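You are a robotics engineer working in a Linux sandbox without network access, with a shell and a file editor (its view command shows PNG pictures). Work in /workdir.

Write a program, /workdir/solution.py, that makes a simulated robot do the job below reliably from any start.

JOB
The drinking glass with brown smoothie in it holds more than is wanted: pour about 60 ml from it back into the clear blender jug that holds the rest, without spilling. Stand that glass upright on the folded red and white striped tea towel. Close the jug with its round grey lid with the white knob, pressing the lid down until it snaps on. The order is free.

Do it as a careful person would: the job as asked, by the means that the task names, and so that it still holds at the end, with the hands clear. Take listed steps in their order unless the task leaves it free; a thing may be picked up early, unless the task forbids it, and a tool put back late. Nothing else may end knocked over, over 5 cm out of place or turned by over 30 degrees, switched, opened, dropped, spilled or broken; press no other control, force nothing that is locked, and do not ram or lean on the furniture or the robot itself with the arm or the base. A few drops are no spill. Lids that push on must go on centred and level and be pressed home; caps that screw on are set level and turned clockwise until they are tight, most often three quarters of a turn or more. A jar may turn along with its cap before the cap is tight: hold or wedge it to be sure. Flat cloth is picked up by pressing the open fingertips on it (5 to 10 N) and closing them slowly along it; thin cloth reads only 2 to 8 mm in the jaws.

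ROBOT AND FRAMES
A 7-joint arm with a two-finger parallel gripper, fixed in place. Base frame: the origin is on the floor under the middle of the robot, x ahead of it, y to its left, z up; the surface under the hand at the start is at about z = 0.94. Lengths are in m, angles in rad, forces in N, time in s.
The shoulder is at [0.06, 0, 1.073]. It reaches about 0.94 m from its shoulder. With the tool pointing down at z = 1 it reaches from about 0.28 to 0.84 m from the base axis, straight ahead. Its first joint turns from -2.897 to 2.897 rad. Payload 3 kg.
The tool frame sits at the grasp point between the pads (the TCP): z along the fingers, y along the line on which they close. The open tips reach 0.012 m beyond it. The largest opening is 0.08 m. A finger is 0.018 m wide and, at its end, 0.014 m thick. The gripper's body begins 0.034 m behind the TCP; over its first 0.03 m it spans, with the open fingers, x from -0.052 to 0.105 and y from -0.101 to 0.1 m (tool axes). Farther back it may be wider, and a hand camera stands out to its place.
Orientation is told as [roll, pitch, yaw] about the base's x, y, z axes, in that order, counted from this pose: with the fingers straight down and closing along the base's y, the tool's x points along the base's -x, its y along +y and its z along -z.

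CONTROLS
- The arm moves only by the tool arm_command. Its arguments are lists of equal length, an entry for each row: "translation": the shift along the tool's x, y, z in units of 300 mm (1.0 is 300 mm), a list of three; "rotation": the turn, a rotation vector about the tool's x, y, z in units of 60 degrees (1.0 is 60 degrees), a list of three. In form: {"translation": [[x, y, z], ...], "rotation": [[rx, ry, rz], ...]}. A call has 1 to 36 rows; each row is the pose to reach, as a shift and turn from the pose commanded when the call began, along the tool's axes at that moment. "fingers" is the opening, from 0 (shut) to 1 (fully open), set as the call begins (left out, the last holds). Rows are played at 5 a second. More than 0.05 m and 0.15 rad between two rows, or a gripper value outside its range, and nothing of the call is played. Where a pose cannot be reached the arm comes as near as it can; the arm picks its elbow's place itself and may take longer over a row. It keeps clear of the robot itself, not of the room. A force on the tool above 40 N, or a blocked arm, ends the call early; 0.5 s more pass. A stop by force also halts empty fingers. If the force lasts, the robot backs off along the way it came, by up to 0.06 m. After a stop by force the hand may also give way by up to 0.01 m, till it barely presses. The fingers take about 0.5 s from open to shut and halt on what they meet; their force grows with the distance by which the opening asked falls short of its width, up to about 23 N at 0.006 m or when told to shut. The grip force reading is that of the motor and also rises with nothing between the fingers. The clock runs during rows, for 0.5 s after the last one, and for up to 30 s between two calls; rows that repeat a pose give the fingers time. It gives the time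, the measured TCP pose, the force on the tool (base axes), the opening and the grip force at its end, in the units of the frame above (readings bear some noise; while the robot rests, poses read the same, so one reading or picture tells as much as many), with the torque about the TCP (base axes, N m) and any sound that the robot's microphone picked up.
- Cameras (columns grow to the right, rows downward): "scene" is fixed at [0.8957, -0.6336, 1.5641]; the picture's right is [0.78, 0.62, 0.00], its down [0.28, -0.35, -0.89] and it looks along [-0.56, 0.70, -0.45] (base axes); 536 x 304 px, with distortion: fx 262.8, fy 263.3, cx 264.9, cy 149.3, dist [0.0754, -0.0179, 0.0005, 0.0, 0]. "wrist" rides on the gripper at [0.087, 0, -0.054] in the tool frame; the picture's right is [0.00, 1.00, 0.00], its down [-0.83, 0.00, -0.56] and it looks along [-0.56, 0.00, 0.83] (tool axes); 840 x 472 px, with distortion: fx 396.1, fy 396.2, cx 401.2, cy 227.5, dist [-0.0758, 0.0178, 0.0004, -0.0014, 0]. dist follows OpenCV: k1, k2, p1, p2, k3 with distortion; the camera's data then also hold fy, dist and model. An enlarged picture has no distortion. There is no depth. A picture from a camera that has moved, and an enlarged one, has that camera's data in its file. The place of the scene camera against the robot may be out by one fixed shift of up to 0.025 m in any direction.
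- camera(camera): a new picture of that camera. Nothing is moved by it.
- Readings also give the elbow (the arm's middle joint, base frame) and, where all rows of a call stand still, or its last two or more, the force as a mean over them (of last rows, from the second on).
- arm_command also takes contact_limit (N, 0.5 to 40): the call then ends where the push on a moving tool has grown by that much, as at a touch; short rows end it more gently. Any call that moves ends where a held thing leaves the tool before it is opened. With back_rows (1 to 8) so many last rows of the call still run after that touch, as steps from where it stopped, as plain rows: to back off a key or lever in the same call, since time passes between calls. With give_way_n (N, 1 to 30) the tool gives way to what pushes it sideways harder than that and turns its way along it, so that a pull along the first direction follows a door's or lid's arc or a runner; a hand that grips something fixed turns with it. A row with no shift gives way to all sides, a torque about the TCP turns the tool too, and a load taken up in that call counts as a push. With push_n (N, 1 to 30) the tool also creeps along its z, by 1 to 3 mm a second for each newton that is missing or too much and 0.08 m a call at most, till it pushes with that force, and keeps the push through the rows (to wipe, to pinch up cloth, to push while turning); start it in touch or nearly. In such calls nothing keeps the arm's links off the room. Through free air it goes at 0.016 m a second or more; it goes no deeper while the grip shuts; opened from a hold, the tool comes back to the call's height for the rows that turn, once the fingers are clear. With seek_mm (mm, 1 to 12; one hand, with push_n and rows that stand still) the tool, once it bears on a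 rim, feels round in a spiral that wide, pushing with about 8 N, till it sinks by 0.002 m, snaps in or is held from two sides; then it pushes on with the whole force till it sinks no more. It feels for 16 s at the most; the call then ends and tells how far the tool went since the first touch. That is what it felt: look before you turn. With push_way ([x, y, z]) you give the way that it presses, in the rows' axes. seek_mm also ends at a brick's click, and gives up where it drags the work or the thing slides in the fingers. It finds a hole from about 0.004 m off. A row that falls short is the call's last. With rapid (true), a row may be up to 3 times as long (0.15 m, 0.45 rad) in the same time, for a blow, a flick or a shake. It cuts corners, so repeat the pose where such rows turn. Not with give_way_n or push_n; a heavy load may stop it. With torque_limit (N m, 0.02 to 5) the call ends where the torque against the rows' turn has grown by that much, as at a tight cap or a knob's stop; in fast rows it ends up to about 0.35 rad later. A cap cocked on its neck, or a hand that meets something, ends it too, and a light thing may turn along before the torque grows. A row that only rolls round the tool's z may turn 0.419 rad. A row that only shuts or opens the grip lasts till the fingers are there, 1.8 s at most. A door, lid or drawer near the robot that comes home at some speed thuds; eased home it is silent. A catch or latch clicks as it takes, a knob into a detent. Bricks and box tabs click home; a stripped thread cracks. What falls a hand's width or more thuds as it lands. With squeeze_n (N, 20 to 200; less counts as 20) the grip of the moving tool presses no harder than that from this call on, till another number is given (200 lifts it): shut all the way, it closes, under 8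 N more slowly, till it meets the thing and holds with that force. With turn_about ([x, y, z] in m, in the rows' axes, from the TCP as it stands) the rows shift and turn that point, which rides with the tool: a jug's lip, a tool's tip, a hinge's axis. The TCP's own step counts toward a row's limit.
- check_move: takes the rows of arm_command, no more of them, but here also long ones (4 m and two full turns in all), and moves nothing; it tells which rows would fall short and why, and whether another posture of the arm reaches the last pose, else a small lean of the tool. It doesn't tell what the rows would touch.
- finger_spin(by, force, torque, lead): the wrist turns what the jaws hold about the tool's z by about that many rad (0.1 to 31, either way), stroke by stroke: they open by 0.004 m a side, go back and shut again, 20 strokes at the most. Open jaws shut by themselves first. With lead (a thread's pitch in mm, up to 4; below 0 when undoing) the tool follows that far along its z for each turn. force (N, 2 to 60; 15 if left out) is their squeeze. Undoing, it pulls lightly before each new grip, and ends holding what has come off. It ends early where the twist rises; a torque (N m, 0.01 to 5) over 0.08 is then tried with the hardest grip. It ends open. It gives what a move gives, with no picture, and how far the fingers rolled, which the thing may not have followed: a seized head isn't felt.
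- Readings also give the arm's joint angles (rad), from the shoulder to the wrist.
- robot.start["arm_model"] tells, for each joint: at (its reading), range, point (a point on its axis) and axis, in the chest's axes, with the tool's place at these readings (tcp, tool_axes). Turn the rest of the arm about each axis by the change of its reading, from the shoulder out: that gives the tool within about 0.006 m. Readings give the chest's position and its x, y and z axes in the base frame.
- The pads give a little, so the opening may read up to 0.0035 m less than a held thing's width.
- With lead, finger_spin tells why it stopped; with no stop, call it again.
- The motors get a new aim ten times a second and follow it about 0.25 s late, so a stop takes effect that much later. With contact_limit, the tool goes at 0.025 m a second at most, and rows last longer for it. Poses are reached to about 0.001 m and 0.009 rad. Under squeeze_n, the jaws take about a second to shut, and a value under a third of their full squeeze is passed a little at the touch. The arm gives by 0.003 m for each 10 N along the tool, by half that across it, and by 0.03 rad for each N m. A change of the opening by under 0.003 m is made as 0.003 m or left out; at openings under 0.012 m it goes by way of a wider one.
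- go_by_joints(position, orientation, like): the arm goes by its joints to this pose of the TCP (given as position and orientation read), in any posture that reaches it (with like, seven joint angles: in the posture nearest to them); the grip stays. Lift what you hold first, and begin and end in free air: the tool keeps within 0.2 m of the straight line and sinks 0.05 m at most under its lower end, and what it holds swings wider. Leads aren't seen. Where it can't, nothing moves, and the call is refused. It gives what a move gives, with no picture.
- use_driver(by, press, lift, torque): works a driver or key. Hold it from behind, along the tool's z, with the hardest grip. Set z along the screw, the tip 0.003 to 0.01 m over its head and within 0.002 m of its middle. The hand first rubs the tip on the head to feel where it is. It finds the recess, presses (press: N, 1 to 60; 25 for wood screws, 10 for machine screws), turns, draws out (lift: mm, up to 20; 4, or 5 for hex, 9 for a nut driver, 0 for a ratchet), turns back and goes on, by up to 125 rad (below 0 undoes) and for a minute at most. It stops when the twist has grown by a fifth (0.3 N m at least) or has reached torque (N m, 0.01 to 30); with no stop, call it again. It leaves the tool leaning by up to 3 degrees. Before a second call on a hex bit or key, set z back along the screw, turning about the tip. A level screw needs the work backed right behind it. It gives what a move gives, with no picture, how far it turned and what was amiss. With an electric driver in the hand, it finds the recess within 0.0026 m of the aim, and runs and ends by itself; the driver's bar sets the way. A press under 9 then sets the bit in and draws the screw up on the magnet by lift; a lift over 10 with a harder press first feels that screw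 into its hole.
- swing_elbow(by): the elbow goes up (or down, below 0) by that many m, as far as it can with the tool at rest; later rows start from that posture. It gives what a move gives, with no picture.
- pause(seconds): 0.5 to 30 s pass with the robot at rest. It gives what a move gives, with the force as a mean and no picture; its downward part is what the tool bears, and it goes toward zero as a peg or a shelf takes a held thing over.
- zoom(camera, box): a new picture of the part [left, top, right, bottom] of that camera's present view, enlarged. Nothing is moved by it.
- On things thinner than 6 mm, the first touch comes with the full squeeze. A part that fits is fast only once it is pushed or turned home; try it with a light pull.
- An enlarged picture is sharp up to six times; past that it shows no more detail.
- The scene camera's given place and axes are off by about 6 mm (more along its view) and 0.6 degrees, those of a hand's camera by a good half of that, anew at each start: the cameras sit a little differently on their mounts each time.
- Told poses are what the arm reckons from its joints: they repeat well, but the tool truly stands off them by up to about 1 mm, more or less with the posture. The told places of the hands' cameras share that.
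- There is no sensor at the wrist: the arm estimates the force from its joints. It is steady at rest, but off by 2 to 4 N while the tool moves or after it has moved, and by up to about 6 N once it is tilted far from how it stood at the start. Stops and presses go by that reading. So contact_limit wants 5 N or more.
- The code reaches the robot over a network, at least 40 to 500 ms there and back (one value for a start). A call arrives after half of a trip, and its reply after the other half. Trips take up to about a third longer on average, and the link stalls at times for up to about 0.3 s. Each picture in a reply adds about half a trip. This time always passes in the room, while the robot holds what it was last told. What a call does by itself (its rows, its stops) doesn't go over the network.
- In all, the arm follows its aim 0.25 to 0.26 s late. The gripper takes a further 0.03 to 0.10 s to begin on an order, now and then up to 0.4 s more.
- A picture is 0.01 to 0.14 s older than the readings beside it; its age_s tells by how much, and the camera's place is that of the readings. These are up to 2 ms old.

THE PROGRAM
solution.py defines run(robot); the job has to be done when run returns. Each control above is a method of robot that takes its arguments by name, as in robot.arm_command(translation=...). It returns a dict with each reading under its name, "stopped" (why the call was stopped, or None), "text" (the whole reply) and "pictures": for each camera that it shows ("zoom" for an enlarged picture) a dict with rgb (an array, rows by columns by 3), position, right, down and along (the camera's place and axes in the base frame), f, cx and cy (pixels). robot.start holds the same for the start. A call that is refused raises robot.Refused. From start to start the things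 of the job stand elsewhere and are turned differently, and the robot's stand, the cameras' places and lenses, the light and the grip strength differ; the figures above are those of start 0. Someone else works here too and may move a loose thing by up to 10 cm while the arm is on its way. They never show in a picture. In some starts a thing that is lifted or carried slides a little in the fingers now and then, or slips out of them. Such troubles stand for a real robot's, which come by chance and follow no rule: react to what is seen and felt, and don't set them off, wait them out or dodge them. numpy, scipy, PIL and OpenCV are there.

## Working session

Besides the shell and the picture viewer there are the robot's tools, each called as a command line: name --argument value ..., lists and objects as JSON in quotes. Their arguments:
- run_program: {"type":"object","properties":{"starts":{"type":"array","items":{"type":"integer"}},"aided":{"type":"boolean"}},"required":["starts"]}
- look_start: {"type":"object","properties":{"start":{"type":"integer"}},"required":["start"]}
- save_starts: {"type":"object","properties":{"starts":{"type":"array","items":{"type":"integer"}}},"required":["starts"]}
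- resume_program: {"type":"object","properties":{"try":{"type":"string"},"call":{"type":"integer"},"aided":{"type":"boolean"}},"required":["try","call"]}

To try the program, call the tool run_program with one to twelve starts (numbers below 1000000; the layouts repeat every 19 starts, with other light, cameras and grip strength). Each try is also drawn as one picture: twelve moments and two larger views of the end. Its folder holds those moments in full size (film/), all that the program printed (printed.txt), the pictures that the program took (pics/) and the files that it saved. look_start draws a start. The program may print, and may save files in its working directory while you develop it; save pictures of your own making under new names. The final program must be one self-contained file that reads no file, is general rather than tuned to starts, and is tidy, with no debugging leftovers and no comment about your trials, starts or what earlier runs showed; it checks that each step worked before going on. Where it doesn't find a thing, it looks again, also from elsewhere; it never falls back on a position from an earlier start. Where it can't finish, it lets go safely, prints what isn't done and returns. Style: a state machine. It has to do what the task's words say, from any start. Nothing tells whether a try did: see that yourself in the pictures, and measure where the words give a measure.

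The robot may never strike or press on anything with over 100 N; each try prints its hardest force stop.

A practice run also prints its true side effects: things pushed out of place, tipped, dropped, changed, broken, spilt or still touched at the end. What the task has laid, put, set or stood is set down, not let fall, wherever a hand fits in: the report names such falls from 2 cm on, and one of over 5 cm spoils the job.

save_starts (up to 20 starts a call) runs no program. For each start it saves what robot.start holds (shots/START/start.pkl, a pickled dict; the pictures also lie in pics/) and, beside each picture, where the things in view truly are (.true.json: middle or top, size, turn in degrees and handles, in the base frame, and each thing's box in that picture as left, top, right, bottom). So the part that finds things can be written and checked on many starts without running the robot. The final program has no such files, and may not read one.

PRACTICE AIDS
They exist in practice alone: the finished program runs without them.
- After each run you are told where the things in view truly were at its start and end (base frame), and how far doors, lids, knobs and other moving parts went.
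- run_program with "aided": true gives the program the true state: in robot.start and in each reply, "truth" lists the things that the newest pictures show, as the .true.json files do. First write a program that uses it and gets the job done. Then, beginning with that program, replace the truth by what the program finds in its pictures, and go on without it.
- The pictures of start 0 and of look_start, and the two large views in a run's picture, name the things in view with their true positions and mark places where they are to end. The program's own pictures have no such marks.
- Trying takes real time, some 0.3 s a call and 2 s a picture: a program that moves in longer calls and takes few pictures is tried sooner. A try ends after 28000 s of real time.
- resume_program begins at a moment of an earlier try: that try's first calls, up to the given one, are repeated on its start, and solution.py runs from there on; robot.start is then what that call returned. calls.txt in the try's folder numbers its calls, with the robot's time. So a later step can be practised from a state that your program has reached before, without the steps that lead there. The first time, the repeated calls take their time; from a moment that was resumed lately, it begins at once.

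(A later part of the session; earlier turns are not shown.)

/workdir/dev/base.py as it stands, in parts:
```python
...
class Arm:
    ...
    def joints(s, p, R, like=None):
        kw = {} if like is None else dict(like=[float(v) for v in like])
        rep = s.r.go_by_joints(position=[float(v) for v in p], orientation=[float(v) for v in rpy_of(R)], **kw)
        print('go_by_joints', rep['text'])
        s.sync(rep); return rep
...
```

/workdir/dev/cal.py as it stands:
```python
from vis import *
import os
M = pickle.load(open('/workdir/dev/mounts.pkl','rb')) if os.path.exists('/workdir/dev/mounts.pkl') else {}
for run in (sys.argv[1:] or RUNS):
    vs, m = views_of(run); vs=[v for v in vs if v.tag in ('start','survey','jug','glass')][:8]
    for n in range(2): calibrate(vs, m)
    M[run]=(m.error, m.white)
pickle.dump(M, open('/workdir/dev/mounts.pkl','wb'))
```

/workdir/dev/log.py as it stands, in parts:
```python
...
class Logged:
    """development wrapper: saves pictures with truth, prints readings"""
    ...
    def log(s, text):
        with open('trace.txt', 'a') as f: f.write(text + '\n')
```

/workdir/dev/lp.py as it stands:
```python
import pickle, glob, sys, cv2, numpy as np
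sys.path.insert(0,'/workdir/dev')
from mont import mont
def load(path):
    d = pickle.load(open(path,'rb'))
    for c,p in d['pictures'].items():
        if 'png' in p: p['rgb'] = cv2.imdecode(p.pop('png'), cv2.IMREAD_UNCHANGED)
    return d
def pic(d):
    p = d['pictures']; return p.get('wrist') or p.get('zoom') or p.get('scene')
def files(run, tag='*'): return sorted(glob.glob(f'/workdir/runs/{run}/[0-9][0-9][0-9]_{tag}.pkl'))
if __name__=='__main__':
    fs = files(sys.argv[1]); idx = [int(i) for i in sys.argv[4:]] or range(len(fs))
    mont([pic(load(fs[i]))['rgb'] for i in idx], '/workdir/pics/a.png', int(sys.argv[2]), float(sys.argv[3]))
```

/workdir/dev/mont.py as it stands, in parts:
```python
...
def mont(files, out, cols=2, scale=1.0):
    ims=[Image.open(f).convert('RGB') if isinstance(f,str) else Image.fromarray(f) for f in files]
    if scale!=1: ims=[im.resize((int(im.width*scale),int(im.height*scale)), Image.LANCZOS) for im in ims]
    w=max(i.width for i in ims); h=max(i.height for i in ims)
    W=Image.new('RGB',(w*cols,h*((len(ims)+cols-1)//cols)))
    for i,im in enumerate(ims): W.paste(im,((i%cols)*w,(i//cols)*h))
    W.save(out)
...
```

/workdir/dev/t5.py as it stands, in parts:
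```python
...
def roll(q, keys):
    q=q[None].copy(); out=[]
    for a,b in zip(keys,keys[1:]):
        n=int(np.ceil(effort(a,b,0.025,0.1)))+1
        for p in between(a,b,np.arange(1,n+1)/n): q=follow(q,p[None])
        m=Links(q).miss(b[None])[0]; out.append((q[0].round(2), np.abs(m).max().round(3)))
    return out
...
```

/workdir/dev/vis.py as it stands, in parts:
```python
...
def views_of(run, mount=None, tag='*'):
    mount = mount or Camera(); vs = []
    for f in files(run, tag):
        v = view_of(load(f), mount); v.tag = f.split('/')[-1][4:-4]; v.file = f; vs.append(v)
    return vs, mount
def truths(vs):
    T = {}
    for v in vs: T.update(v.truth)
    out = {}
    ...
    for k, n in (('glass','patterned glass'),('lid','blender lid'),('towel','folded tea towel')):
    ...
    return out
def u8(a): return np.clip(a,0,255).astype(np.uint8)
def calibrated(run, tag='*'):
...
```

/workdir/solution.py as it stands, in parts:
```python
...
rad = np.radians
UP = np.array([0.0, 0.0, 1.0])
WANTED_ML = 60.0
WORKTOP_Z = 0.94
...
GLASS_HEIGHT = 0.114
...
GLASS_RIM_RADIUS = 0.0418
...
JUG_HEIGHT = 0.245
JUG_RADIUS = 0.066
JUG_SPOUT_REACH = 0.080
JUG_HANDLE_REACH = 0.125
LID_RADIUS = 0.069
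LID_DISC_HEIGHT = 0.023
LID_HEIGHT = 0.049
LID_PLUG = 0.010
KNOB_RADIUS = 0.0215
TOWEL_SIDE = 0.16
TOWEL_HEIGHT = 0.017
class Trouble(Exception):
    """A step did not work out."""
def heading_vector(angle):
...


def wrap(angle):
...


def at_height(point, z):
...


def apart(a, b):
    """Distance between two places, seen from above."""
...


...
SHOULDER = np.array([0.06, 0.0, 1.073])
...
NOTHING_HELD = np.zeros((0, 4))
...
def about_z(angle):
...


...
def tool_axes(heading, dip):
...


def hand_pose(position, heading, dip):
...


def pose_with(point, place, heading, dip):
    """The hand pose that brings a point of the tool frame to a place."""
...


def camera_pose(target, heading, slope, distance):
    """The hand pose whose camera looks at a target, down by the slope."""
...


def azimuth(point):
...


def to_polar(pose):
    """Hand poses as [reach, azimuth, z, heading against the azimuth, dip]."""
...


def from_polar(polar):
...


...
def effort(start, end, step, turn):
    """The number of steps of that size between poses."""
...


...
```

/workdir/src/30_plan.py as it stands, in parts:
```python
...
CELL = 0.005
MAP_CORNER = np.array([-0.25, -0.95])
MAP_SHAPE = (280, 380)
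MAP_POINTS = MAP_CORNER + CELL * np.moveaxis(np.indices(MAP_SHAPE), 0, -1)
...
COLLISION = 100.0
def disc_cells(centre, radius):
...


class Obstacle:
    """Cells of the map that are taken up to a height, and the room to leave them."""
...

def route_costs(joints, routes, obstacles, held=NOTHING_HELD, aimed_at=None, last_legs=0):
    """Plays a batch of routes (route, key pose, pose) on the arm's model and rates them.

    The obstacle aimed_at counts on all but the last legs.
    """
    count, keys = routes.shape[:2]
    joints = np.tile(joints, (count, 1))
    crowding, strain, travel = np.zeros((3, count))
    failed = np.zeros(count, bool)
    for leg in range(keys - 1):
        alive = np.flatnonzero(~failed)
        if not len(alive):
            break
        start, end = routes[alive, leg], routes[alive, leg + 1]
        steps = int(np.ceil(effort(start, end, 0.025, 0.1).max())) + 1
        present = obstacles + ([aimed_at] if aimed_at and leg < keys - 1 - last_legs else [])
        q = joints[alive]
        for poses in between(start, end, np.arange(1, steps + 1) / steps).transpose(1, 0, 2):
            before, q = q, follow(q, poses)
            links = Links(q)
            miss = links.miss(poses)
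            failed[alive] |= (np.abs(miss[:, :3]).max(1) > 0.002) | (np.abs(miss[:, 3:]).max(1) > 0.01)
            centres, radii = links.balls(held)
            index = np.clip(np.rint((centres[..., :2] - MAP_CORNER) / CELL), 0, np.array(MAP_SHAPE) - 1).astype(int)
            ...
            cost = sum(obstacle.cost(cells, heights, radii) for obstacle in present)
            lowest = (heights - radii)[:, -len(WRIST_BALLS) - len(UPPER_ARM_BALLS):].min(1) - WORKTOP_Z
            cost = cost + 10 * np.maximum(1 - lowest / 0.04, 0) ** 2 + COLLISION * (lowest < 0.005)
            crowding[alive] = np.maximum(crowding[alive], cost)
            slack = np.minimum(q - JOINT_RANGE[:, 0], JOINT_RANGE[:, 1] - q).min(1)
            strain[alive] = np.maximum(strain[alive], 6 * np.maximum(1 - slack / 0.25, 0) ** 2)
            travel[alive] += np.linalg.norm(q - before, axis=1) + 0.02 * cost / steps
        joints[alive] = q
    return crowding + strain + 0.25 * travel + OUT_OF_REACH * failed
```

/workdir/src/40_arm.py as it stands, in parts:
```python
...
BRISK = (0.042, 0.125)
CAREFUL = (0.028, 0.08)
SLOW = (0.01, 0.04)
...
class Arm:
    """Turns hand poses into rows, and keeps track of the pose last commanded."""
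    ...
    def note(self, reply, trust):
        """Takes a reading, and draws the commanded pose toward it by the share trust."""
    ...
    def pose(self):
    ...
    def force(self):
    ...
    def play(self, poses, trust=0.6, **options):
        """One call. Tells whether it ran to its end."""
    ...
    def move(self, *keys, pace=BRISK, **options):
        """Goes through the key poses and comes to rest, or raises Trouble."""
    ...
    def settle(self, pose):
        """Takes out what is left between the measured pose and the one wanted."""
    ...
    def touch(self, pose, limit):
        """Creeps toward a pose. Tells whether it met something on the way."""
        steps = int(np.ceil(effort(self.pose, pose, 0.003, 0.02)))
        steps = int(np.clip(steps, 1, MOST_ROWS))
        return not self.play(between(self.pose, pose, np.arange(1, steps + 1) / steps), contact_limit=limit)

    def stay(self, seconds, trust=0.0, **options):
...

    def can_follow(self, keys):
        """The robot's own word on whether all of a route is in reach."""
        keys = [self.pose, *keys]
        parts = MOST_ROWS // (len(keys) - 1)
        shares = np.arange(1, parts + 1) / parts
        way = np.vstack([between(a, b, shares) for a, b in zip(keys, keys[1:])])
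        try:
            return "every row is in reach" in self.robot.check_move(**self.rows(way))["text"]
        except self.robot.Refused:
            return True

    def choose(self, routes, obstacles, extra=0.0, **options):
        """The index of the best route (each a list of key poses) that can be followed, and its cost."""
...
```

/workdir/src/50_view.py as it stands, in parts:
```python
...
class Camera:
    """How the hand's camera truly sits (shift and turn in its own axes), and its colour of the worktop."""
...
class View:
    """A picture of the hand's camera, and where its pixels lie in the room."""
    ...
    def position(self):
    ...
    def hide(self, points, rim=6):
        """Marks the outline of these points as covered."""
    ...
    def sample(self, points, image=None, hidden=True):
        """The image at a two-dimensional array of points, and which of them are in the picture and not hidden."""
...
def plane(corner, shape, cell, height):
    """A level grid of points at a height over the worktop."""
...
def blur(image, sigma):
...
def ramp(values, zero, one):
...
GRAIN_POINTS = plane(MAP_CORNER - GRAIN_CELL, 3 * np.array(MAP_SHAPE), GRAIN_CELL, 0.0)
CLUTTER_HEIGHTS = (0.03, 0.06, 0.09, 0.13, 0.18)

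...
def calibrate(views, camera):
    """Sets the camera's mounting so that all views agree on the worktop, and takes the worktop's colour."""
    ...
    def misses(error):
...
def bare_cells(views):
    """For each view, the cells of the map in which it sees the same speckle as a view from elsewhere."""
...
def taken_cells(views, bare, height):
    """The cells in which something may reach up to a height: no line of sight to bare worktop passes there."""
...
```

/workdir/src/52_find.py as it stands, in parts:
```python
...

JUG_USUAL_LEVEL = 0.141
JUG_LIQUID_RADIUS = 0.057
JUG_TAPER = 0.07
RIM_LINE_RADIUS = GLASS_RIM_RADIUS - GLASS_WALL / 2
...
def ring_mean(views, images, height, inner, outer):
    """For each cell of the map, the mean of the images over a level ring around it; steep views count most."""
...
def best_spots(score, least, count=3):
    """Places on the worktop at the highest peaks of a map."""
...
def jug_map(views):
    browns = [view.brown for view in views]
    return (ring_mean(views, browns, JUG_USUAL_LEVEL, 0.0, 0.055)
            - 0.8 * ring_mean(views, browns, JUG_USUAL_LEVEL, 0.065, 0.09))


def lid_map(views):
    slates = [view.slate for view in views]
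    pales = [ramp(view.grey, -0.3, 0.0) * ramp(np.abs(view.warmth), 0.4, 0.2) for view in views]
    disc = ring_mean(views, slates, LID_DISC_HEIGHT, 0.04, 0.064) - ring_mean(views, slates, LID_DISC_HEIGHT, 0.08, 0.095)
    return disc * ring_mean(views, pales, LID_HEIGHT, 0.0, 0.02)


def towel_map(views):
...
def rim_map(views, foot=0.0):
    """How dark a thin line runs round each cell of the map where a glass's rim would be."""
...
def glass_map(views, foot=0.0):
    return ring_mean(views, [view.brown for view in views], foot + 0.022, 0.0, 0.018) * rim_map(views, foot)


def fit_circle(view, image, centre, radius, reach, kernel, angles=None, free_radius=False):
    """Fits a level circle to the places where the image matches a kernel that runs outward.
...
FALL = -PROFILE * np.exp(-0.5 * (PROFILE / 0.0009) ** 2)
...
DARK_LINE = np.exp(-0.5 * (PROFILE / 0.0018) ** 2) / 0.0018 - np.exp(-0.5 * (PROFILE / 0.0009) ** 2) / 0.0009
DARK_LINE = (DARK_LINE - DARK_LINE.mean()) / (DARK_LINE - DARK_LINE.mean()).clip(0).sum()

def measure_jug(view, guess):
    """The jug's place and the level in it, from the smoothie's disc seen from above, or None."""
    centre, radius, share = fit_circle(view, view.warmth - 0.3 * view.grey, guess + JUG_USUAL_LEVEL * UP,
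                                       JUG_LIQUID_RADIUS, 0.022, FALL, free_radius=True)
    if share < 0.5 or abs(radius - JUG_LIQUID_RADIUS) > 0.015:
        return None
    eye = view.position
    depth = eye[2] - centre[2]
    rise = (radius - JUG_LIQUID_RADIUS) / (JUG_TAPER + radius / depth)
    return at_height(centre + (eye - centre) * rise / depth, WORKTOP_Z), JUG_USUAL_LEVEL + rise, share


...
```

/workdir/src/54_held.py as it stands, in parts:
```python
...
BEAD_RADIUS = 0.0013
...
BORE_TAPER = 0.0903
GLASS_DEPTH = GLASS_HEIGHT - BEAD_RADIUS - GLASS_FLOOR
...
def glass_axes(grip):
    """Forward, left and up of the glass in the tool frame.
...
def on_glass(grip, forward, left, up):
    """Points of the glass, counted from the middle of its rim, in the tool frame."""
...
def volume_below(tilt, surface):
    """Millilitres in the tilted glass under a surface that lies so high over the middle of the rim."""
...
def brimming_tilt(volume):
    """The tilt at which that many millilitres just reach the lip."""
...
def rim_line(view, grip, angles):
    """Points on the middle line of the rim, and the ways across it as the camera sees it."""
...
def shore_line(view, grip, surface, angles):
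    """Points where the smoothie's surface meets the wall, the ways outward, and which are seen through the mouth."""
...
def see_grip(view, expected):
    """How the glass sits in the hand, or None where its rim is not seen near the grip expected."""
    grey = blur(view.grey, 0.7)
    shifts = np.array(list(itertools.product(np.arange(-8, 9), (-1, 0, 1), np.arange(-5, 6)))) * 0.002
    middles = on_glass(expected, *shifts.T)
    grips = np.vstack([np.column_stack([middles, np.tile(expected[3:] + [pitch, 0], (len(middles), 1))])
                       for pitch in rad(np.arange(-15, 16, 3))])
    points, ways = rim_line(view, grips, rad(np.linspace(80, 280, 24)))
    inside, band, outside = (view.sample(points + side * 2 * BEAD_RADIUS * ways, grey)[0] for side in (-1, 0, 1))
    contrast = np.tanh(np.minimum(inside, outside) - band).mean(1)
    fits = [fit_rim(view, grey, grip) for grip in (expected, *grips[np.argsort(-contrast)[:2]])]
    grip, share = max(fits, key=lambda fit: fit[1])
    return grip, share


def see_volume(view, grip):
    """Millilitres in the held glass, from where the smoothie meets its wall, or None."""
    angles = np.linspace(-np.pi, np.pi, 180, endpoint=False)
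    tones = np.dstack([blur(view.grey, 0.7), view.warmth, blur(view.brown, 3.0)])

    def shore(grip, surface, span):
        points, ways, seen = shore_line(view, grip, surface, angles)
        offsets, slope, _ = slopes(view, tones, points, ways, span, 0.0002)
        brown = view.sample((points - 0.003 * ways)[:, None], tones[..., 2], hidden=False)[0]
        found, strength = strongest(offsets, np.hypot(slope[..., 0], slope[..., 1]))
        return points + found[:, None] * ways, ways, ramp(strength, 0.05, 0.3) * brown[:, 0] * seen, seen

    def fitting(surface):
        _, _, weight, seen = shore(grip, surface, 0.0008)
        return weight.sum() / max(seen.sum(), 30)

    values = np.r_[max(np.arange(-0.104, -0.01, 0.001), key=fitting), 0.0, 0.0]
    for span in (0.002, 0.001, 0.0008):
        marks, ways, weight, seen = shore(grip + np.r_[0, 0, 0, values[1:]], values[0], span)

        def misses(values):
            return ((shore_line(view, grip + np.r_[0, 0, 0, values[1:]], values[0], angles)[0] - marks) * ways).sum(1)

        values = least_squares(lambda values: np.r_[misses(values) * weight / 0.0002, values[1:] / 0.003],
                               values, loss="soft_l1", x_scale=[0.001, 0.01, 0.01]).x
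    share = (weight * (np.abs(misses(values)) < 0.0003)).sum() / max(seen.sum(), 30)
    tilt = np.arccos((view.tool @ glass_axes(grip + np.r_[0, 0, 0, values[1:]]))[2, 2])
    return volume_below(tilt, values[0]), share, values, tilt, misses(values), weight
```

View /workdir/pics/a.png

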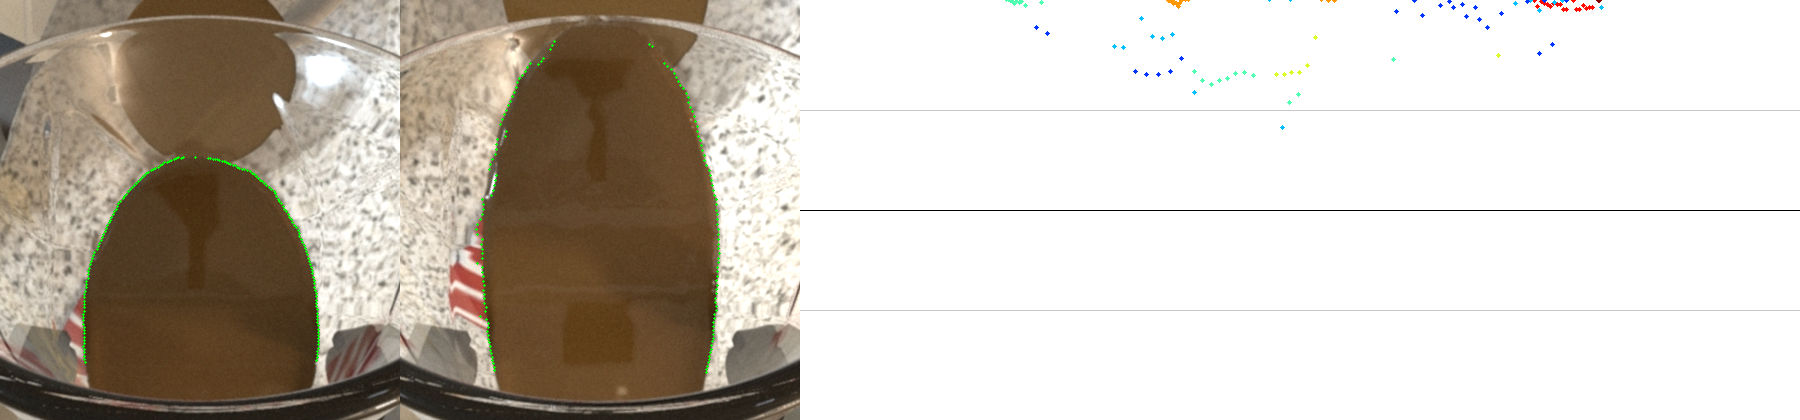

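```bash
cd /workdir && python3 - <<'EOF'
s=open('src/54_held.py').read()
s=s.replace('''    grip, share = max(fits, key=lambda fit: fit[1])
    return grip, share
''','''    grip, share = max(fits, key=lambda fit: fit[1])
    return grip if share > 0.45 else None
''').replace('''    return volume_below(tilt, values[0]), share, values, tilt, misses(values), weight
''','''    return volume_below(tilt, values[0]) if share > 0.4 else None


def hide_glass(view, grip, volume):
    """Marks what the held glass's smoothie and the near part of its rim cover."""
    tilt = np.arccos((view.tool @ glass_axes(grip))[2, 2])
    surface = brentq(lambda height: volume_below(tilt, height) - max(volume, 1.0), -0.2, 0.1)
    angles = np.linspace(-np.pi, np.pi, 60)
    points, _, seen = shore_line(view, grip, surface, angles)
    foot = view.tcp + on_glass(grip, 0.03 * np.cos(angles), 0.03 * np.sin(angles), -GLASS_DEPTH) @ view.tool.T
    view.hide(np.vstack([points[seen], foot]))
    band = rim_line(view, grip, rad(np.linspace(80, 280, 21)))[0]
    for ends in zip(band, band[1:]):
        view.hide(np.array(ends), 20)
''').replace("values[1:] / 0.003]","values[1:] / 0.01]")
open('src/54_held.py','w').write(s)

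s=open('src/52_find.py').read()
s=s.replace("JUG_USUAL_LEVEL = 0.141\nJUG_LIQUID_RADIUS = 0.057","JUG_USUAL_LEVEL = 0.14\nJUG_LIQUID_RADIUS = 0.056")
s=s.replace('''    return ring_mean(views, [view.brown for view in views], foot + 0.022, 0.0, 0.018) * rim_map(views, foot)''','''    browns = [view.brown for view in views]
    filled = np.maximum(*(ring_mean(views, browns, foot + height, 0.0, 0.02) for height in (0.02, 0.04)))
    return filled * rim_map(views, foot)''').replace('''def lid_map(views):''','''def lid_map(views, foot=0.0):''').replace("slates, LID_DISC_HEIGHT, 0.04, 0.064) - ring_mean(views, slates, LID_DISC_HEIGHT, 0.08, 0.095)","slates, top, 0.04, 0.064) - ring_mean(views, slates, top, 0.08, 0.095)").replace("    disc = ring_mean","    top = foot + LID_DISC_HEIGHT\n    disc = ring_mean").replace("pales, LID_HEIGHT,","pales, foot + LID_HEIGHT,")
a=s.index('def measure_jug')
s=s[:a]+'''def first_found(measure, score, least, area):
    """What measure gives at the best spot of a map at which it gives anything."""
    return next((found for found in map(measure, best_spots(score * area, least)) if found is not None), None)


def find_jug(view, area):
    """The jug's place and the level in it, from the smoothie's disc seen from above, or None."""

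    def measure(guess):
        centre, radius, share = fit_circle(view, view.warmth - 0.3 * view.grey, guess + JUG_USUAL_LEVEL * UP,
                                           JUG_LIQUID_RADIUS, 0.022, FALL, free_radius=True)
        if share < 0.55 or abs(radius - JUG_LIQUID_RADIUS) > 0.012:
            return None
        depth = view.position[2] - centre[2]
        rise = (radius - JUG_LIQUID_RADIUS) / (JUG_TAPER + radius / depth)
        return at_height(centre + (view.position - centre) * rise / depth, WORKTOP_Z), JUG_USUAL_LEVEL + rise

    return first_found(measure, jug_map([view]), 0.3, area)


def glimpse_jug(view, area, level):
    """The jug's place from a part of the smoothie's disc, whose level is known, or None."""

    def measure(guess):
        radius = JUG_LIQUID_RADIUS + JUG_TAPER * (level - JUG_USUAL_LEVEL)
        centre, _, share = fit_circle(view, view.warmth - 0.3 * view.grey, guess + level * UP, radius, 0.025, FALL)
        return at_height(centre, WORKTOP_Z) if share > 0.25 else None

    return first_found(measure, jug_map([view]), 0.3, area)


def find_handle(view, jug):
    """The direction of the jug's handle, whose top is a smooth pale bar, or None."""
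    angles = rad(np.arange(0, 360, 2))
    ways = np.stack([np.cos(angles), np.sin(angles), 0 * angles], -1)
    bar = jug + (JUG_HEIGHT - 0.01) * UP + ways[:, None] * np.linspace(0.08, 0.108, 20)[:, None]
    rough = np.sqrt(blur((blur(view.grey, 1.0) - blur(view.grey, 2.5)) ** 2, 2.0))
    looks = ramp(rough, 0.03, 0.012) * ramp(view.grey, -0.5, -0.2) * ramp(view.rgb.min(2), 245, 225)
    values, seen = view.sample(bar, (looks * ramp(np.abs(view.warmth), 0.4, 0.25)).astype(np.float32))
    score = ndimage.gaussian_filter1d((values * seen).mean(1), 1.5, mode="wrap")
    score -= np.maximum(np.roll(score, 9), np.roll(score, -9))
    best = score.argmax()
    rival = score[np.abs(wrap(angles - angles[best])) > rad(25)].max()
    return angles[best] if score[best] > max(0.3, 2 * rival) else None


def find_glass(view, area, foot=0.0):
    """The place of the upright glass with smoothie in it, from its rim, or None."""

    def measure(guess):
        centre, _, share = fit_circle(view, view.grey, guess + (foot + GLASS_HEIGHT - BEAD_RADIUS) * UP,
                                      RIM_LINE_RADIUS, 0.006, DARK_LINE)
        return at_height(centre, WORKTOP_Z) if share > 0.4 else None

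    return first_found(measure, glass_map([view], foot), 0.03, area)


def find_lid(view, area, foot=0.0):
    """The lid's place, from the far side of its knob's top, or None."""

    def measure(guess):
        away = np.arctan2(*(guess - view.position)[1::-1])
        centre, radius, share = fit_circle(view, view.grey, guess + (foot + LID_HEIGHT - 0.002) * UP, KNOB_RADIUS,
                                           0.01, FALL, away + np.linspace(-2.0, 2.0, 80), free_radius=True)
        return at_height(centre, WORKTOP_Z) if share > 0.6 and abs(radius - KNOB_RADIUS) < 0.004 else None

    return first_found(measure, lid_map([view], foot), 0.3, area)


def find_towel(view, area):
    """The towel's middle and the direction of its sides, where its whole outline is seen, or None."""

    def measure(guess):
        points = plane(guess[:2] - 0.15, (151, 151), 0.002, TOWEL_HEIGHT - 0.004)
        red, seen = view.sample(points, view.red)
        cloth = ndimage.binary_closing(ndimage.binary_opening((red > 0.5) & seen), np.ones((3, 3)), iterations=6)
        labels, count = ndimage.label(cloth)
        if not count:
            return None
        spots = points[labels == np.bincount(labels[cloth]).argmax()][:, :2]
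        middle, sides, turn = cv2.minAreaRect(spots.astype(np.float32))
        whole = np.abs(np.array(sides) - TOWEL_SIDE).max() < 0.025
        return (at_height(middle, WORKTOP_Z), rad(turn)) if whole else None

    return first_found(measure, towel_map([view]), 0.25, area)
'''
open('src/52_find.py','w').write(s)

s=open('src/40_arm.py').read()
s=s.replace('''        steps = int(np.ceil(effort(self.pose, pose, 0.003, 0.02)))
''','''        steps = int(np.ceil(effort(self.pose, pose, 0.001, 0.02)))
''')
s=s.replace('''    def can_follow(self''','''    def raise_elbow(self):
        try:
            self.note(self.robot.swing_elbow(by=0.3), 0.6)
        except self.robot.Refused:
            pass

    def can_follow(self''')
open('src/40_arm.py','w').write(s)
s=open('src/30_plan.py').read()
s=s.replace('''    return crowding + strain + 0.25 * travel''','''    strain += np.maximum(np.abs(joints[:, 2]) - 1.0, 0)
    return crowding + strain + 0.25 * travel''')
open('src/30_plan.py','w').write(s)
EOF
cat > src/58_room.py <<'EOF'
# ---------------------------------------------------------------- what is known of the room

def square_cells(middle, turn, side):
    local = (MAP_POINTS - middle[:2]) @ about_z(turn)[:2, :2]
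    return np.abs(local).max(-1) <= side / 2


class Room:
    """Where the things of the job were last seen, and what else stands in the way."""

    def __init__(self):
        self.jug = self.glass = self.lid = self.towel = self.handle = None
        self.jug_level, self.towel_turn = JUG_USUAL_LEVEL, 0.0
        self.glass_foot = self.lid_foot = 0.0
        self.worktop = np.ones(MAP_SHAPE, bool)
        self.clutter = []

    def outline_worktop(self, bare):
        if bare.sum() > 2000:
            hull = cv2.convexHull(np.argwhere(bare)[:, ::-1].astype(np.int32))
            self.worktop = cv2.fillConvexPoly(np.zeros(MAP_SHAPE, np.uint8), hull, 1) > 0

    def map_clutter(self, views, bare):
        """Everything on the worktop but the things of the job, and what may stand beyond it."""
        known = disc_cells(SHOULDER, 0.3) | (disc_cells(SHOULDER, 0.45) & ~self.worktop)
        for place, radius in ((self.jug, 0.1), (self.glass, 0.07), (self.lid, 0.085)):
            if place is not None:
                known |= disc_cells(place, radius)
        if self.towel is not None:
            known |= square_cells(self.towel, self.towel_turn, TOWEL_SIDE + 0.06)
        self.clutter = [Obstacle(ndimage.binary_opening(taken_cells(views, bare, lower) & ~known, iterations=2),
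                                 upper, 0.025, weight=0.4)
                        for lower, upper in zip(CLUTTER_HEIGHTS, CLUTTER_HEIGHTS[1:])]
        spare = np.zeros(MAP_SHAPE, bool)
        for place in best_spots(rim_map(views) * self.worktop * ~known, 0.15, 6):
            spare |= disc_cells(place, GLASS_RIM_RADIUS)
        beyond = ~ndimage.binary_dilation(self.worktop, iterations=20) & ~disc_cells(SHOULDER, 0.5)
        self.clutter += [Obstacle(spare, GLASS_HEIGHT, 0.025), Obstacle(beyond, 1.0, 0.05, weight=0.05),
                         Obstacle(disc_cells(SHOULDER, 0.14), 0.3, 0.04, hand_only=True)]

    def jug_obstacle(self):
        if self.handle is None:
            return Obstacle(disc_cells(self.jug, JUG_HANDLE_REACH), JUG_HEIGHT, 0.02, weight=0.5)
        cells = disc_cells(self.jug, JUG_RADIUS + 0.004)
        for reach in np.linspace(0.02 - JUG_SPOUT_REACH, JUG_HANDLE_REACH - 0.016, 12):
            cells |= disc_cells(self.jug + reach * heading_vector(self.handle), 0.02)
        return Obstacle(cells, JUG_HEIGHT, 0.03)

    def obstacles(self, *leave_out):
        """The obstacles by name, apart from those left out."""
        named = {}
        if self.jug is not None:
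            named["jug"] = [self.jug_obstacle()]
        if self.glass is not None:
            named["glass"] = [Obstacle(disc_cells(self.glass, GLASS_RIM_RADIUS), self.glass_foot + GLASS_HEIGHT, 0.025)]
        if self.lid is not None:
            named["lid"] = [Obstacle(disc_cells(self.lid, LID_RADIUS), self.lid_foot + LID_DISC_HEIGHT, 0.012),
                            Obstacle(disc_cells(self.lid, KNOB_RADIUS), self.lid_foot + LID_HEIGHT, 0.015)]
        if self.towel is not None:
            named["towel"] = [Obstacle(square_cells(self.towel, self.towel_turn, TOWEL_SIDE), TOWEL_HEIGHT, 0.008, 0.3)]
        aimed_at = [obstacle for name in leave_out for obstacle in named.pop(name, [])]
        return self.clutter + sum(named.values(), []), aimed_at

    def towel_margin(self, place):
        """How far inside the towel's edge a place lies."""
        return TOWEL_SIDE / 2 - np.abs((place - self.towel) @ about_z(self.towel_turn))[:2].max()
EOF
python3 - <<'EOF'
s=open('/workdir/src/30_plan.py').read()
s=s.replace("aimed_at=None, last_legs=0","aimed_at=(), last_legs=0").replace("The obstacle aimed_at counts on all but the last legs.","The obstacles aimed_at count on all but the last legs.").replace("present = obstacles + ([aimed_at] if aimed_at and leg < keys - 1 - last_legs else [])","present = [*obstacles, *(aimed_at if leg < keys - 1 - last_legs else ())]")
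open('/workdir/src/30_plan.py','w').write(s)
s=open('/workdir/src/50_view.py').read()
s=s.replace("CLUTTER_HEIGHTS = (0.03, 0.06, 0.09, 0.13, 0.18)","CLUTTER_HEIGHTS = (0.0, 0.03, 0.06, 0.1, 0.14, 0.19)")
open('/workdir/src/50_view.py','w').write(s)
EOF
cat > src/60_job.py <<'EOF'
# ---------------------------------------------------------------- the job

TRAVEL_Z = WORKTOP_Z + JUG_HEIGHT + 0.09
SEARCH_REACH = 0.14
SIDE_HEADINGS = rad(np.r_[10:50:5, 50:151:10])
TOP_HEADINGS = rad(np.arange(80, 281, 20))
GLASS_DIP = rad(14)
GLASS_GRASP_HEIGHT = 0.046
GLASS_GRASP_AHEAD = 0.009
KNOB_GRASP_HEIGHT = 0.0375
POUR_CLEARANCE = 0.02
POUR_LEAD = 0.02
POUR_TOLERANCE_ML = 2.5
LID_BALLS = np.array([[0.05 * np.cos(a), 0.05 * np.sin(a), 0.02, 0.02] for a in rad(np.arange(0, 360, 45))])


def raised(pose, z=TRAVEL_Z):
    return hand_pose(at_height(pose, max(pose[2], z)), *pose[3:])


def around(place, reach=SEARCH_REACH):
    return disc_cells(place, reach)


class Job:
    """The state machine. Each state is a method that does one step, checks it and names the next state."""

    def __init__(self, robot):
        self.robot, self.arm, self.camera, self.room = robot, Arm(robot), Camera(), Room()
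        self.grip = None
        self.full_ml = self.left_ml = None
        self.pour_lag = rad(2.0)

    # ------------------------------------------------------------ looking and travelling

    def view(self, reply):
        return View(reply["pictures"]["wrist"], self.camera, self.arm.position, self.arm.axes, self.arm.gap)

    def look(self):
        return self.view(self.robot.camera(camera="wrist"))

    def held_balls(self):
        if self.grip is None:
            return NOTHING_HELD
        return np.column_stack([on_glass(self.grip, 0.0, 0.0, np.array([-0.025, -0.055, -0.082])), [0.045, 0.038, 0.034]])

    def travel(self, plans, extra=0.0, aim=(), aimed_legs=0, held=None, pace=BRISK):
        """Picks the best of the plans (lists of poses), goes to its first pose and tells which it was."""
        obstacles, aimed_at = self.room.obstacles(*aim)
        for _ in range(2):
            here, routes = self.arm.pose, []
            for goal, *rest in plans:
                reach, angle, z, heading, dip = to_polar(raised(goal))
                inner = from_polar([np.clip(reach, 0.4, 0.6), angle, z, max(heading, rad(55)), dip])
                routes += [[here, goal, goal, *rest], [here, raised(goal), goal, *rest],
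                           [raised(here), raised(goal), goal, *rest], [raised(here, here[2] + 0.08), inner, goal, *rest]]
            index, cost = self.arm.choose(routes, obstacles, np.repeat(np.broadcast_to(extra, len(plans)), 4),
                                          held=self.held_balls() if held is None else held,
                                          aimed_at=aimed_at, last_legs=aimed_legs)
            print('   route', index, round(cost, 2), None if index is None else np.degrees(to_polar(routes[index][2])[3]).round())
            if cost < 0.8 * COLLISION:
                self.arm.move(*routes[index][:3], pace=pace)
                return index // 4
            self.arm.raise_elbow()
        raise Trouble("no clear way was found")

    def look_down(self, place, height, distance=0.31):
        """A picture of a point over the worktop, from as nearly straight above as the arm gets."""
        choices = list(itertools.product(rad(np.arange(35, 171, 15)), (90, 80, 70, 60)))
        self.travel([[camera_pose(place + height * UP, azimuth(place) + heading, rad(slope), distance)]
                     for heading, slope in choices], [(90 - slope) / 7 for _, slope in choices])
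        return self.look()

    # ------------------------------------------------------------ survey

    def survey(self):
        arm, room = self.arm, self.room
        arm.raise_elbow()
        side = 1 if azimuth(arm.pose) > 0 else -1
        views = []
        for angle in side * rad([42, 0, -42]):
            arm.move(from_polar([0.34, angle, WORKTOP_Z + 0.5, np.pi, rad(80)]))
            views.append(self.look())
        for angle in rad([-56, -28, 0, 28])[::side]:
            eye = at_height(SHOULDER + 0.68 * heading_vector(angle), WORKTOP_Z + 0.48)
            arm.move(camera_pose(eye, angle + rad(60), rad(85), 0.0))
            views.append(self.look())
        for _ in range(2):
            calibrate(views, self.camera)
        bare = bare_cells(views)
        room.outline_worktop(bare.any(0))
        area = ndimage.binary_dilation(room.worktop, iterations=6)

        def in_survey(finder, score, least):
            for spot in best_spots(score * area, least):
                for view in sorted(views, key=lambda view: apart(view.position, spot))[:4]:
                    found = finder(view, around(spot, 0.03))
                    if found is not None:
                        return found
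            return None

        room.glass = in_survey(find_glass, glass_map(views), 0.03)
        room.lid = in_survey(find_lid, lid_map(views), 0.3)
        room.towel, room.towel_turn = in_survey(find_towel, towel_map(views), 0.25) or (None, 0.0)
        for spot in best_spots(jug_map(views) * area, 0.25):
            room.jug = spot
            if self.see_jug():
                break
        else:
            room.jug = None
        room.map_clutter(views, bare)
        print('   found', room.glass, room.lid, room.towel, room.jug, room.jug_level, room.handle, self.camera.error)
        if any(place is None for place in (room.glass, room.lid, room.towel, room.jug)):
            raise Trouble("not all things were found")
        return self.take_glass

    def see_jug(self):
        room = self.room
        for _ in range(3):
            view = self.look_down(room.jug, JUG_USUAL_LEVEL)
            found = find_jug(view, around(room.jug))
            if found is None:
                return False
            moved = apart(found[0], room.jug)
            room.jug, room.jug_level = found
            room.handle = find_handle(view, room.jug)
            if moved < 0.03:
                break
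        return True

    # ------------------------------------------------------------ the glass

    def take_glass(self):
        arm, room = self.arm, self.room

        def approach(heading):
            stops = ((0.16, 0.18), (0.075, 0.09), (0.04, GLASS_GRASP_HEIGHT), (GLASS_GRASP_AHEAD, GLASS_GRASP_HEIGHT),
                     (GLASS_GRASP_AHEAD, 0.2))
            return [hand_pose(room.glass - behind * heading_vector(heading) + (room.glass_foot + height) * UP,
                              heading, GLASS_DIP) for behind, height in stops]

        def see_glass():
            place = find_glass(self.look(), around(room.glass), room.glass_foot)
            if place is None:
                raise Trouble("the glass is not where it was")
            moved, room.glass = apart(place, room.glass), place
            print('   glass', place, round(moved, 4))
            return moved

        for _ in range(4):
            headings = azimuth(room.glass) + SIDE_HEADINGS
            heading = headings[self.travel([approach(heading) for heading in headings], aim=["glass"], aimed_legs=4)]
            if see_glass() > 0.012:
                continue
            arm.move(approach(heading)[1], pace=CAREFUL)
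            if see_glass() <= 0.012:
                break
            arm.move(raised(arm.pose, WORKTOP_Z + room.glass_foot + 0.18), pace=CAREFUL)
        else:
            raise Trouble("the glass does not stay in one place")
        *_, before, grasp, lifted = approach(heading)
        arm.move(before, pace=CAREFUL)
        arm.settle(before)
        arm.move(grasp, pace=SLOW)
        arm.stay(1.2, fingers=0.0)
        rim = room.glass + (room.glass_foot + GLASS_HEIGHT - BEAD_RADIUS) * UP
        self.grip = np.r_[(rim - grasp[:3]) @ tool_axes(*grasp[3:]), GLASS_DIP, 0.0]
        self.check_grip()
        room.glass = None
        arm.move(lifted, pace=CAREFUL)
        self.check_grip()
        return self.pour

    def check_grip(self):
        """Reads anew how the glass sits in the hand, and gives the picture."""
        view = self.look()
        grip = see_grip(view, self.grip) if 0.06 < self.arm.gap < 0.0785 else None
        if grip is None:
            raise Trouble("the glass is not in the hand")
        print('   grip', (grip[:3] * 1000).round(1), np.degrees(grip[3:]).round(1), self.arm.gap)
        self.grip = grip
        return view

    def pour_pose(self, heading, tilt, back=0.0):
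        """The glass tilted with its lip over the jug's mouth and its foot clear of the jug's rim."""
        height = JUG_HEIGHT + POUR_CLEARANCE + GLASS_HEIGHT * max(np.cos(tilt + BORE_TAPER), 0.0)
        lip = self.room.jug + height * UP - (POUR_LEAD + back) * heading_vector(heading)
        return pose_with(on_glass(self.grip, np.array([GLASS_RIM_RADIUS]), 0.0, 0.0)[0], lip, heading, self.grip[3] + tilt)

    def tip(self, heading, tilt, pace, back=0.0):
        now = self.arm.pose[4] - self.grip[3]
        steps = int(abs(tilt - now) / rad(8)) + 2
        self.arm.move(*(self.pour_pose(heading, angle, back) for angle in np.linspace(now, tilt, steps)[1:]), pace=pace)

    def read_volume(self):
        self.arm.stay(0.8, trust=0.6)
        volume = see_volume(self.check_grip(), self.grip)
        if volume is None:
            raise Trouble("the level in the glass cannot be read")
        print('   volume', round(volume, 1))
        return volume

    def pour(self):
        room = self.room
        headings = azimuth(room.jug) + SIDE_HEADINGS
        heading = headings[self.travel([[self.pour_pose(heading, tilt) for tilt in rad([0, 30, 60, 88])]
                                        for heading in headings], aim=["jug"], aimed_legs=3, pace=CAREFUL)]
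        self.left_ml = self.read_volume()
        self.full_ml = self.full_ml or self.left_ml
        target = self.full_ml - WANTED_ML
        for attempt in range(6):
            excess = self.left_ml - target
            if excess < POUR_TOLERANCE_ML:
                return self.stand_glass
            self.tip(heading, min(rad(45), brimming_tilt(self.left_ml) - rad(15)), CAREFUL, back=0.02)
            view = self.check_grip()
            hide_glass(view, self.grip, self.left_ml)
            place = glimpse_jug(view, around(room.jug), room.jug_level)
            print('   jug seen', None if place is None else (place - room.jug).round(4))
            aim = target + 0.15 * excess * (excess > 20)
            tilt = brimming_tilt(aim) + self.pour_lag
            self.tip(heading, brimming_tilt(self.left_ml) - rad(3), CAREFUL)
            self.tip(heading, tilt, (0.004, rad(0.8)))
            self.arm.stay(2.5, trust=0.6)
            reached = np.arccos((self.arm.axes @ glass_axes(self.grip))[2, 2])
            self.tip(heading, 0.0, CAREFUL)
            self.left_ml = self.read_volume()
            self.pour_lag = reached - brimming_tilt(self.left_ml)
            print('   tilt', np.degrees([tilt, reached, self.pour_lag]).round(2), 'poured', round(self.full_ml - self.left_ml, 1))
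        return self.stand_glass

    def stand_glass(self):
        arm, room = self.arm, self.room

        def over(heading, height, back=0.0):
            foot = on_glass(self.grip, np.zeros(1), 0.0, BEAD_RADIUS - GLASS_HEIGHT)[0]
            place = room.towel + (TOWEL_HEIGHT + height) * UP - back * heading_vector(heading)
            return pose_with(foot, place, heading, self.grip[3])

        headings = azimuth(room.towel) + SIDE_HEADINGS
        stops = ((0.14, 0.12), (0.06, 0.07), (0.01, 0.0), (0.0, 0.0), (0.0, 0.04), (0.045, 0.07), (0.14, 0.12))
        heading = headings[self.travel([[over(heading, *stop) for stop in stops] for heading in headings],
                                       aim=["towel"], aimed_legs=6, pace=CAREFUL)]
        for stop in stops[1:3]:
            self.check_grip()
            self.robot.camera(camera="scene")
            arm.move(over(heading, *stop), pace=CAREFUL)
        self.check_grip()
        self.robot.camera(camera="scene")
        touched = arm.touch(over(heading, -0.008), 6.0)
        print('   touch', touched, (arm.position[2] - over(heading, 0)[2]).round(4), arm.force)
        arm.stay(1.0, fingers=1.0)
        here = arm.pose
        room.glass, room.glass_foot, self.grip = room.towel.copy(), TOWEL_HEIGHT, None

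        def behind(back, height):
            return hand_pose(here[:3] - back * heading_vector(heading) + height * UP, *here[3:])

        arm.move(behind(0.04, 0.0), pace=SLOW)
        arm.move(behind(0.07, 0.045), behind(0.12, 0.14), pace=CAREFUL)
        print('   standing', find_glass(self.look(), around(room.glass), TOWEL_HEIGHT), room.towel)
        return self.take_lid

    # ------------------------------------------------------------ the lid

    def take_lid(self):
        arm, room = self.arm, self.room
        if not self.see_jug():
            raise Trouble("the jug is not where it was")
        print('   jug', room.jug, room.jug_level, room.handle)

        def approach(heading):
            return [hand_pose(room.lid + (room.lid_foot + height) * UP + ahead * heading_vector(heading), heading, rad(90))
                    for height, ahead in ((0.22, 0.03), (0.1, 0.0), (KNOB_GRASP_HEIGHT, 0.0))]

        def see_lid():
            place = find_lid(self.look(), around(room.lid), room.lid_foot)
            if place is None:
                raise Trouble("the lid is not where it was")
            moved, room.lid = apart(place, room.lid), place
            print('   lid', place, round(moved, 4))
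            return moved

        for _ in range(4):
            headings = azimuth(room.lid) + TOP_HEADINGS
            heading = headings[self.travel([approach(heading) for heading in headings], aim=["lid"], aimed_legs=1)]
            if see_lid() > 0.015:
                continue
            arm.move(approach(heading)[1], pace=CAREFUL)
            if see_lid() <= 0.015:
                break
        else:
            raise Trouble("the lid does not stay in one place")
        _, above, grasp = approach(heading)
        arm.move(raised(grasp, grasp[2] + 0.015), pace=CAREFUL)
        arm.move(grasp, pace=SLOW)
        arm.settle(grasp)
        arm.stay(1.2, fingers=0.0)
        self.look()
        room.lid = None
        arm.move(above, pace=CAREFUL)
        self.look()
        print('   gap', arm.gap)
        return self.close_jug

    def close_jug(self):
        arm, room = self.arm, self.room
        home = JUG_HEIGHT - LID_PLUG + KNOB_GRASP_HEIGHT

        def over(heading, height, back=0.0, left=0.0):
            shift = left * heading_vector(heading + np.pi / 2) - back * heading_vector(heading)
            return hand_pose(room.jug + (home + height) * UP + shift, heading, rad(90))

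        headings = azimuth(room.jug) + TOP_HEADINGS
        stops = ((0.06, 0.03, 0.13), (0.06, 0.03, -0.13), (0.03, 0, 0), (0.0, 0, 0))
        heading = headings[self.travel([[over(heading, *stop) for stop in stops] for heading in headings],
                                       aim=["jug"], aimed_legs=2, held=LID_BALLS)]
        self.look()
        for stop in stops[1:3]:
            arm.move(over(heading, *stop))
            self.look()
        arm.move(over(heading, 0.014), pace=SLOW)
        arm.settle(over(heading, 0.014))
        unloaded = arm.force
        touched = arm.touch(over(heading, -0.006), 6.0)
        print('   touch', touched, (arm.position - over(heading, 0)[:3]).round(4), arm.force, arm.reading.get("heard"))
        for push in (15, 22, 30):
            if "snap" in arm.reading["text"]:
                break
            arm.stay(2.0, push_n=push)
            print('   push', (arm.position - over(heading, 0)[:3]).round(4), arm.force, arm.reading.get("heard"))
        for _ in range(4):
            load = arm.force[2] - unloaded[2]
            if load < 3.0:
                break
            arm.aim = arm.position
            arm.play([raised(arm.pose, arm.position[2] + 0.00035 * load)] * 3, trust=1.0)
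            print('   unload', (arm.position - over(heading, 0)[:3]).round(4), arm.force)
        arm.stay(1.0, fingers=1.0)
        arm.move(over(heading, 0.03), pace=SLOW)
        arm.move(over(heading, 0.09))
        print('   lid on', find_lid(self.look(), around(room.jug), JUG_HEIGHT - LID_PLUG), room.jug)
        return None

    def run(self):
        state = self.survey
        while state:
            print(state.__name__, self.arm.reading["t"])
            self.robot.tag = state.__name__
            try:
                state = state()
            except Trouble as trouble:
                print("Trouble:", trouble)
                return


def run(robot):
    Job(robot).run()
EOF
cat > dev/tail.py <<'EOF'

_run = run
def run(robot):
    np.set_printoptions(suppress=True, precision=4, linewidth=200)
    import builtins
    global print
    def print(*a):
        with open('log.txt', 'a') as f: builtins.print(*a, file=f)
    robot = Logged(robot)
    def audit():
        p = robot.start['pictures']['scene']
        t = next((t for t in robot.start.get('truth', []) if t['name'] == 'blender jug'), None)
        if t is None: return
        l = (np.array(t['centre']) + 0.015 * UP - p['position']); z = l @ p['along']
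        u, v = p['cx'] + p['f'] * (l @ p['right']) / z, p['cy'] + p['f'] * (l @ p['down']) / z
        robot.tag = 'audit'; robot.zoom(camera='scene', box=[int(u - 50), int(v - 28), int(u + 50), int(v + 28)])
    audit()
    _run(robot)
    audit()
EOF
cat > dev/build.sh <<'EOF'
cd /workdir; python3 - "$@" <<'PY'
import glob, sys
parts=[open(f).read().strip('\n') for f in sorted(glob.glob('src/*.py'))]
if 'final' not in sys.argv: parts+=[open('dev/log.py').read(), open('dev/tail.py').read()]
open('solution.py','w').write('\n\n\n'.join(parts)+'\n')
PY
python3 -m pyflakes solution.py 2>/dev/null || python3 -c "import ast;ast.parse(open('solution.py').read())"
EOF
sh dev/build.sh
```

```text
(no output)
```

run_program --starts '[38]' --aided true

```text
start 38: the program ran to its end; ended at 32 s after 19 calls; force stops 0; side effects: none; picture: runs/010_start38/film.png
truly, at the start (base frame, m): patterned glass middle [0.73, -0.153, 0.997], turned 69.0 degrees; blender jug middle [0.546, 0.227, 1.063], turned -81.0 degrees; folded tea towel middle [0.445, -0.024, 0.948], turned -146.0 degrees
truly, at the end (base frame, m): patterned glass middle [0.73, -0.153, 0.997], turned 69.0 degrees; blender jug middle [0.546, 0.227, 1.063], turned -81.0 degrees; folded tea towel middle [0.445, -0.024, 0.948], turned -146.0 degrees; banana middle [0.775, 0.34, 1.024], turned -90.0 degrees; banana middle [0.804, 0.288, 1.026], turned -90.0 degrees; banana middle [0.849, 0.274, 1.037], turned -90.0 degrees; banana middle [0.786, 0.297, 0.981], turned -90.0 degrees; banana crown middle [0.872, 0.365, 1.032], turned -90.0 degrees; banana middle [0.777, 0.37, 0.979], turned -90.0 degrees; banana middle [0.827, 0.272, 0.98], turned -90.0 degrees; banana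 middle [0.886, 0.273, 1.007], turned -90.0 degrees; drive coupling middle [0.55, 0.575, 1.081], turned to 0.0 degrees (shut 0.0, open 360.0); banana middle [0.797, 0.425, 0.98], turned -90.0 degrees; banana middle [0.868, 0.291, 0.975], turned -90.0 degrees; banana middle [0.943, 0.315, 1.006], turned -90.0 degrees; banana middle [0.925, 0.329, 0.975], turned -90.0 degrees
truly, parts that move: drive coupling turns from 0 (shut) to 360 (open) degrees: 0 at the start, 0 to 0 on the way, 0 at the end
```

```bash
cd /workdir && cat runs/010_start38/log.txt
```

```text
survey 0.0
   route None inf None
   route None inf None
Trouble: no clear way was found
```

```bash
cd /workdir && cut -c1-220 runs/010_start38/trace.txt | grep -v picture | head -20
```

```text
swing_elbow n=0 {'by': 0.3} t=1.0 p=[0.4083, 0.0246, 1.3961] F=[0.1, 0.0, 0.0] gap=0.0799 q=[-0.002, -0.471, 0.044, 1.686, 0.021, 1.927, 0.045]   | out of reach, approached as far as the arm can: row 1
arm_command n=9 {} t=3.3 p=[0.3129, 0.227, 1.4405] F=[0.7, -0.4, -0.7] gap=0.0799 q=[0.255, -0.295, 0.333, 1.33, 0.084, 2.26, -0.12]  
arm_command n=9 {} t=5.8 p=[0.3997, -0.0002, 1.4395] F=[0.3, 1.0, 0.3] gap=0.0799 q=[-0.012, -0.271, 0.009, 1.333, 0.0, 2.258, 0.0]  
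arm_command n=9 {} t=8.2 p=[0.3129, -0.2274, 1.4402] F=[0.7, 0.6, 0.1] gap=0.0799 q=[-0.283, -0.29, -0.314, 1.328, -0.082, 2.262, 0.112]  
arm_command n=23 {} t=13.5 p=[0.4076, -0.5651, 1.3222] F=[0.4, -0.4, 0.6] gap=0.0799 q=[-0.627, 0.274, -0.716, 1.279, 0.848, 1.511, 1.773]  
arm_command n=11 {} t=16.3 p=[0.6322, -0.3362, 1.3233] F=[0.4, -0.9, -0.2] gap=0.0799 q=[-0.318, 0.244, -0.483, 1.281, 0.78, 1.482, 1.794]  
arm_command n=11 {} t=19.2 p=[0.7228, -0.0287, 1.3233] F=[0.3, -0.7, 0.3] gap=0.0799 q=[-0.023, 0.23, -0.243, 1.281, 0.716, 1.461, 1.824]  
arm_command n=11 {} t=22.1 p=[0.6585, 0.2855, 1.3235] F=[0.0, -0.6, -0.5] gap=0.0799 q=[0.269, 0.218, 0.0, 1.292, 0.651, 1.429, 1.845]  
swing_elbow n=0 {'by': 0.3} t=31.0 p=[0.6586, 0.2852, 1.3234] F=[0.1, -0.6, -0.5] gap=0.0799 q=[0.269, 0.218, 0.0, 1.292, 0.653, 1.429, 1.845]   | out of reach, approached as far as the arm can: row 1
swing_elbow n=0 {'by': 0.3} t=32.1 p=[0.6586, 0.2852, 1.3234] F=[0.0, -0.6, -0.5] gap=0.0799 q=[0.269, 0.218, 0.0, 1.292, 0.653, 1.429, 1.845]   | out of reach, approached as far as the arm can: row 1
```

```bash
cd /workdir/dev; python3 - <<'EOF'
s=open('vis.py').read()
s=s.replace("for f in files(run, tag):\n","for f in files(run, tag):\n        if 'wrist' not in pickle.load(open(f,'rb'))['pictures']: continue\n")
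open('vis.py','w').write(s)
s=open('cal.py').read()
s=s.replace("vs=[v for v in vs if v.tag in ('start','survey','jug','glass')][:8]","vs=[v for v in vs if v.tag in ('survey',)][:7]")
open('cal.py','w').write(s)
EOF
python3 cal.py 010_start38; cat > t12.py <<'EOF'
from vis import *
run=sys.argv[1]
vs=[v for v in calibrated(run) if v.tag=='survey'][:7]; T=truths(vs)
bare=bare_cells(vs); room=Room(); room.outline_worktop(bare.any(0)); area=ndimage.binary_dilation(room.worktop,iterations=6)
P=plane(MAP_CORNER,MAP_SHAPE,CELL,0); acc=0; w=0
for v in vs:
    c,ok=v.sample(P); ww=ok*((v.position[2]-0.94)/np.linalg.norm(P-v.position,axis=-1))**8; acc=acc+c*ww[...,None]; w=w+ww
o=u8(acc/(w[...,None]+1e-9)); H=np.zeros(MAP_SHAPE)
for lo,h in zip(CLUTTER_HEIGHTS,CLUTTER_HEIGHTS[1:]): H[taken_cells(vs,bare,lo)]=h
def jet(m): return cv2.applyColorMap(u8(m*255),cv2.COLORMAP_JET)[...,::-1].copy()
col=jet(H/0.19); col[H==0]=o[H==0]
ims=[o,col,jet(jug_map(vs)*area),jet(glass_map(vs)*area*3),jet(rim_map(vs)*area*2),jet(lid_map(vs)*area)]
mont([np.ascontiguousarray(i[::-1,::-1]) for i in ims],'/workdir/pics/a.png',3,1.5)
print(T, best_spots(jug_map(vs)*area,0.25))
EOF
python3 t12.py 010_start38
```

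```text
{'jug': array([0.54959799, 0.20428317, 0.94      ]), 'handle': np.float64(1.7278759594743862), 'glass': array([ 0.73 , -0.153,  0.94 ]), 'lid': array([ 0.58, -0.27,  0.94]), 'towel': array([ 0.445, -0.024,  0.94 ])} [array([ 0.695, -0.95 ,  0.94 ]), array([0.95 , 0.445, 0.94 ]), array([0.985, 0.195, 0.94 ])]
```

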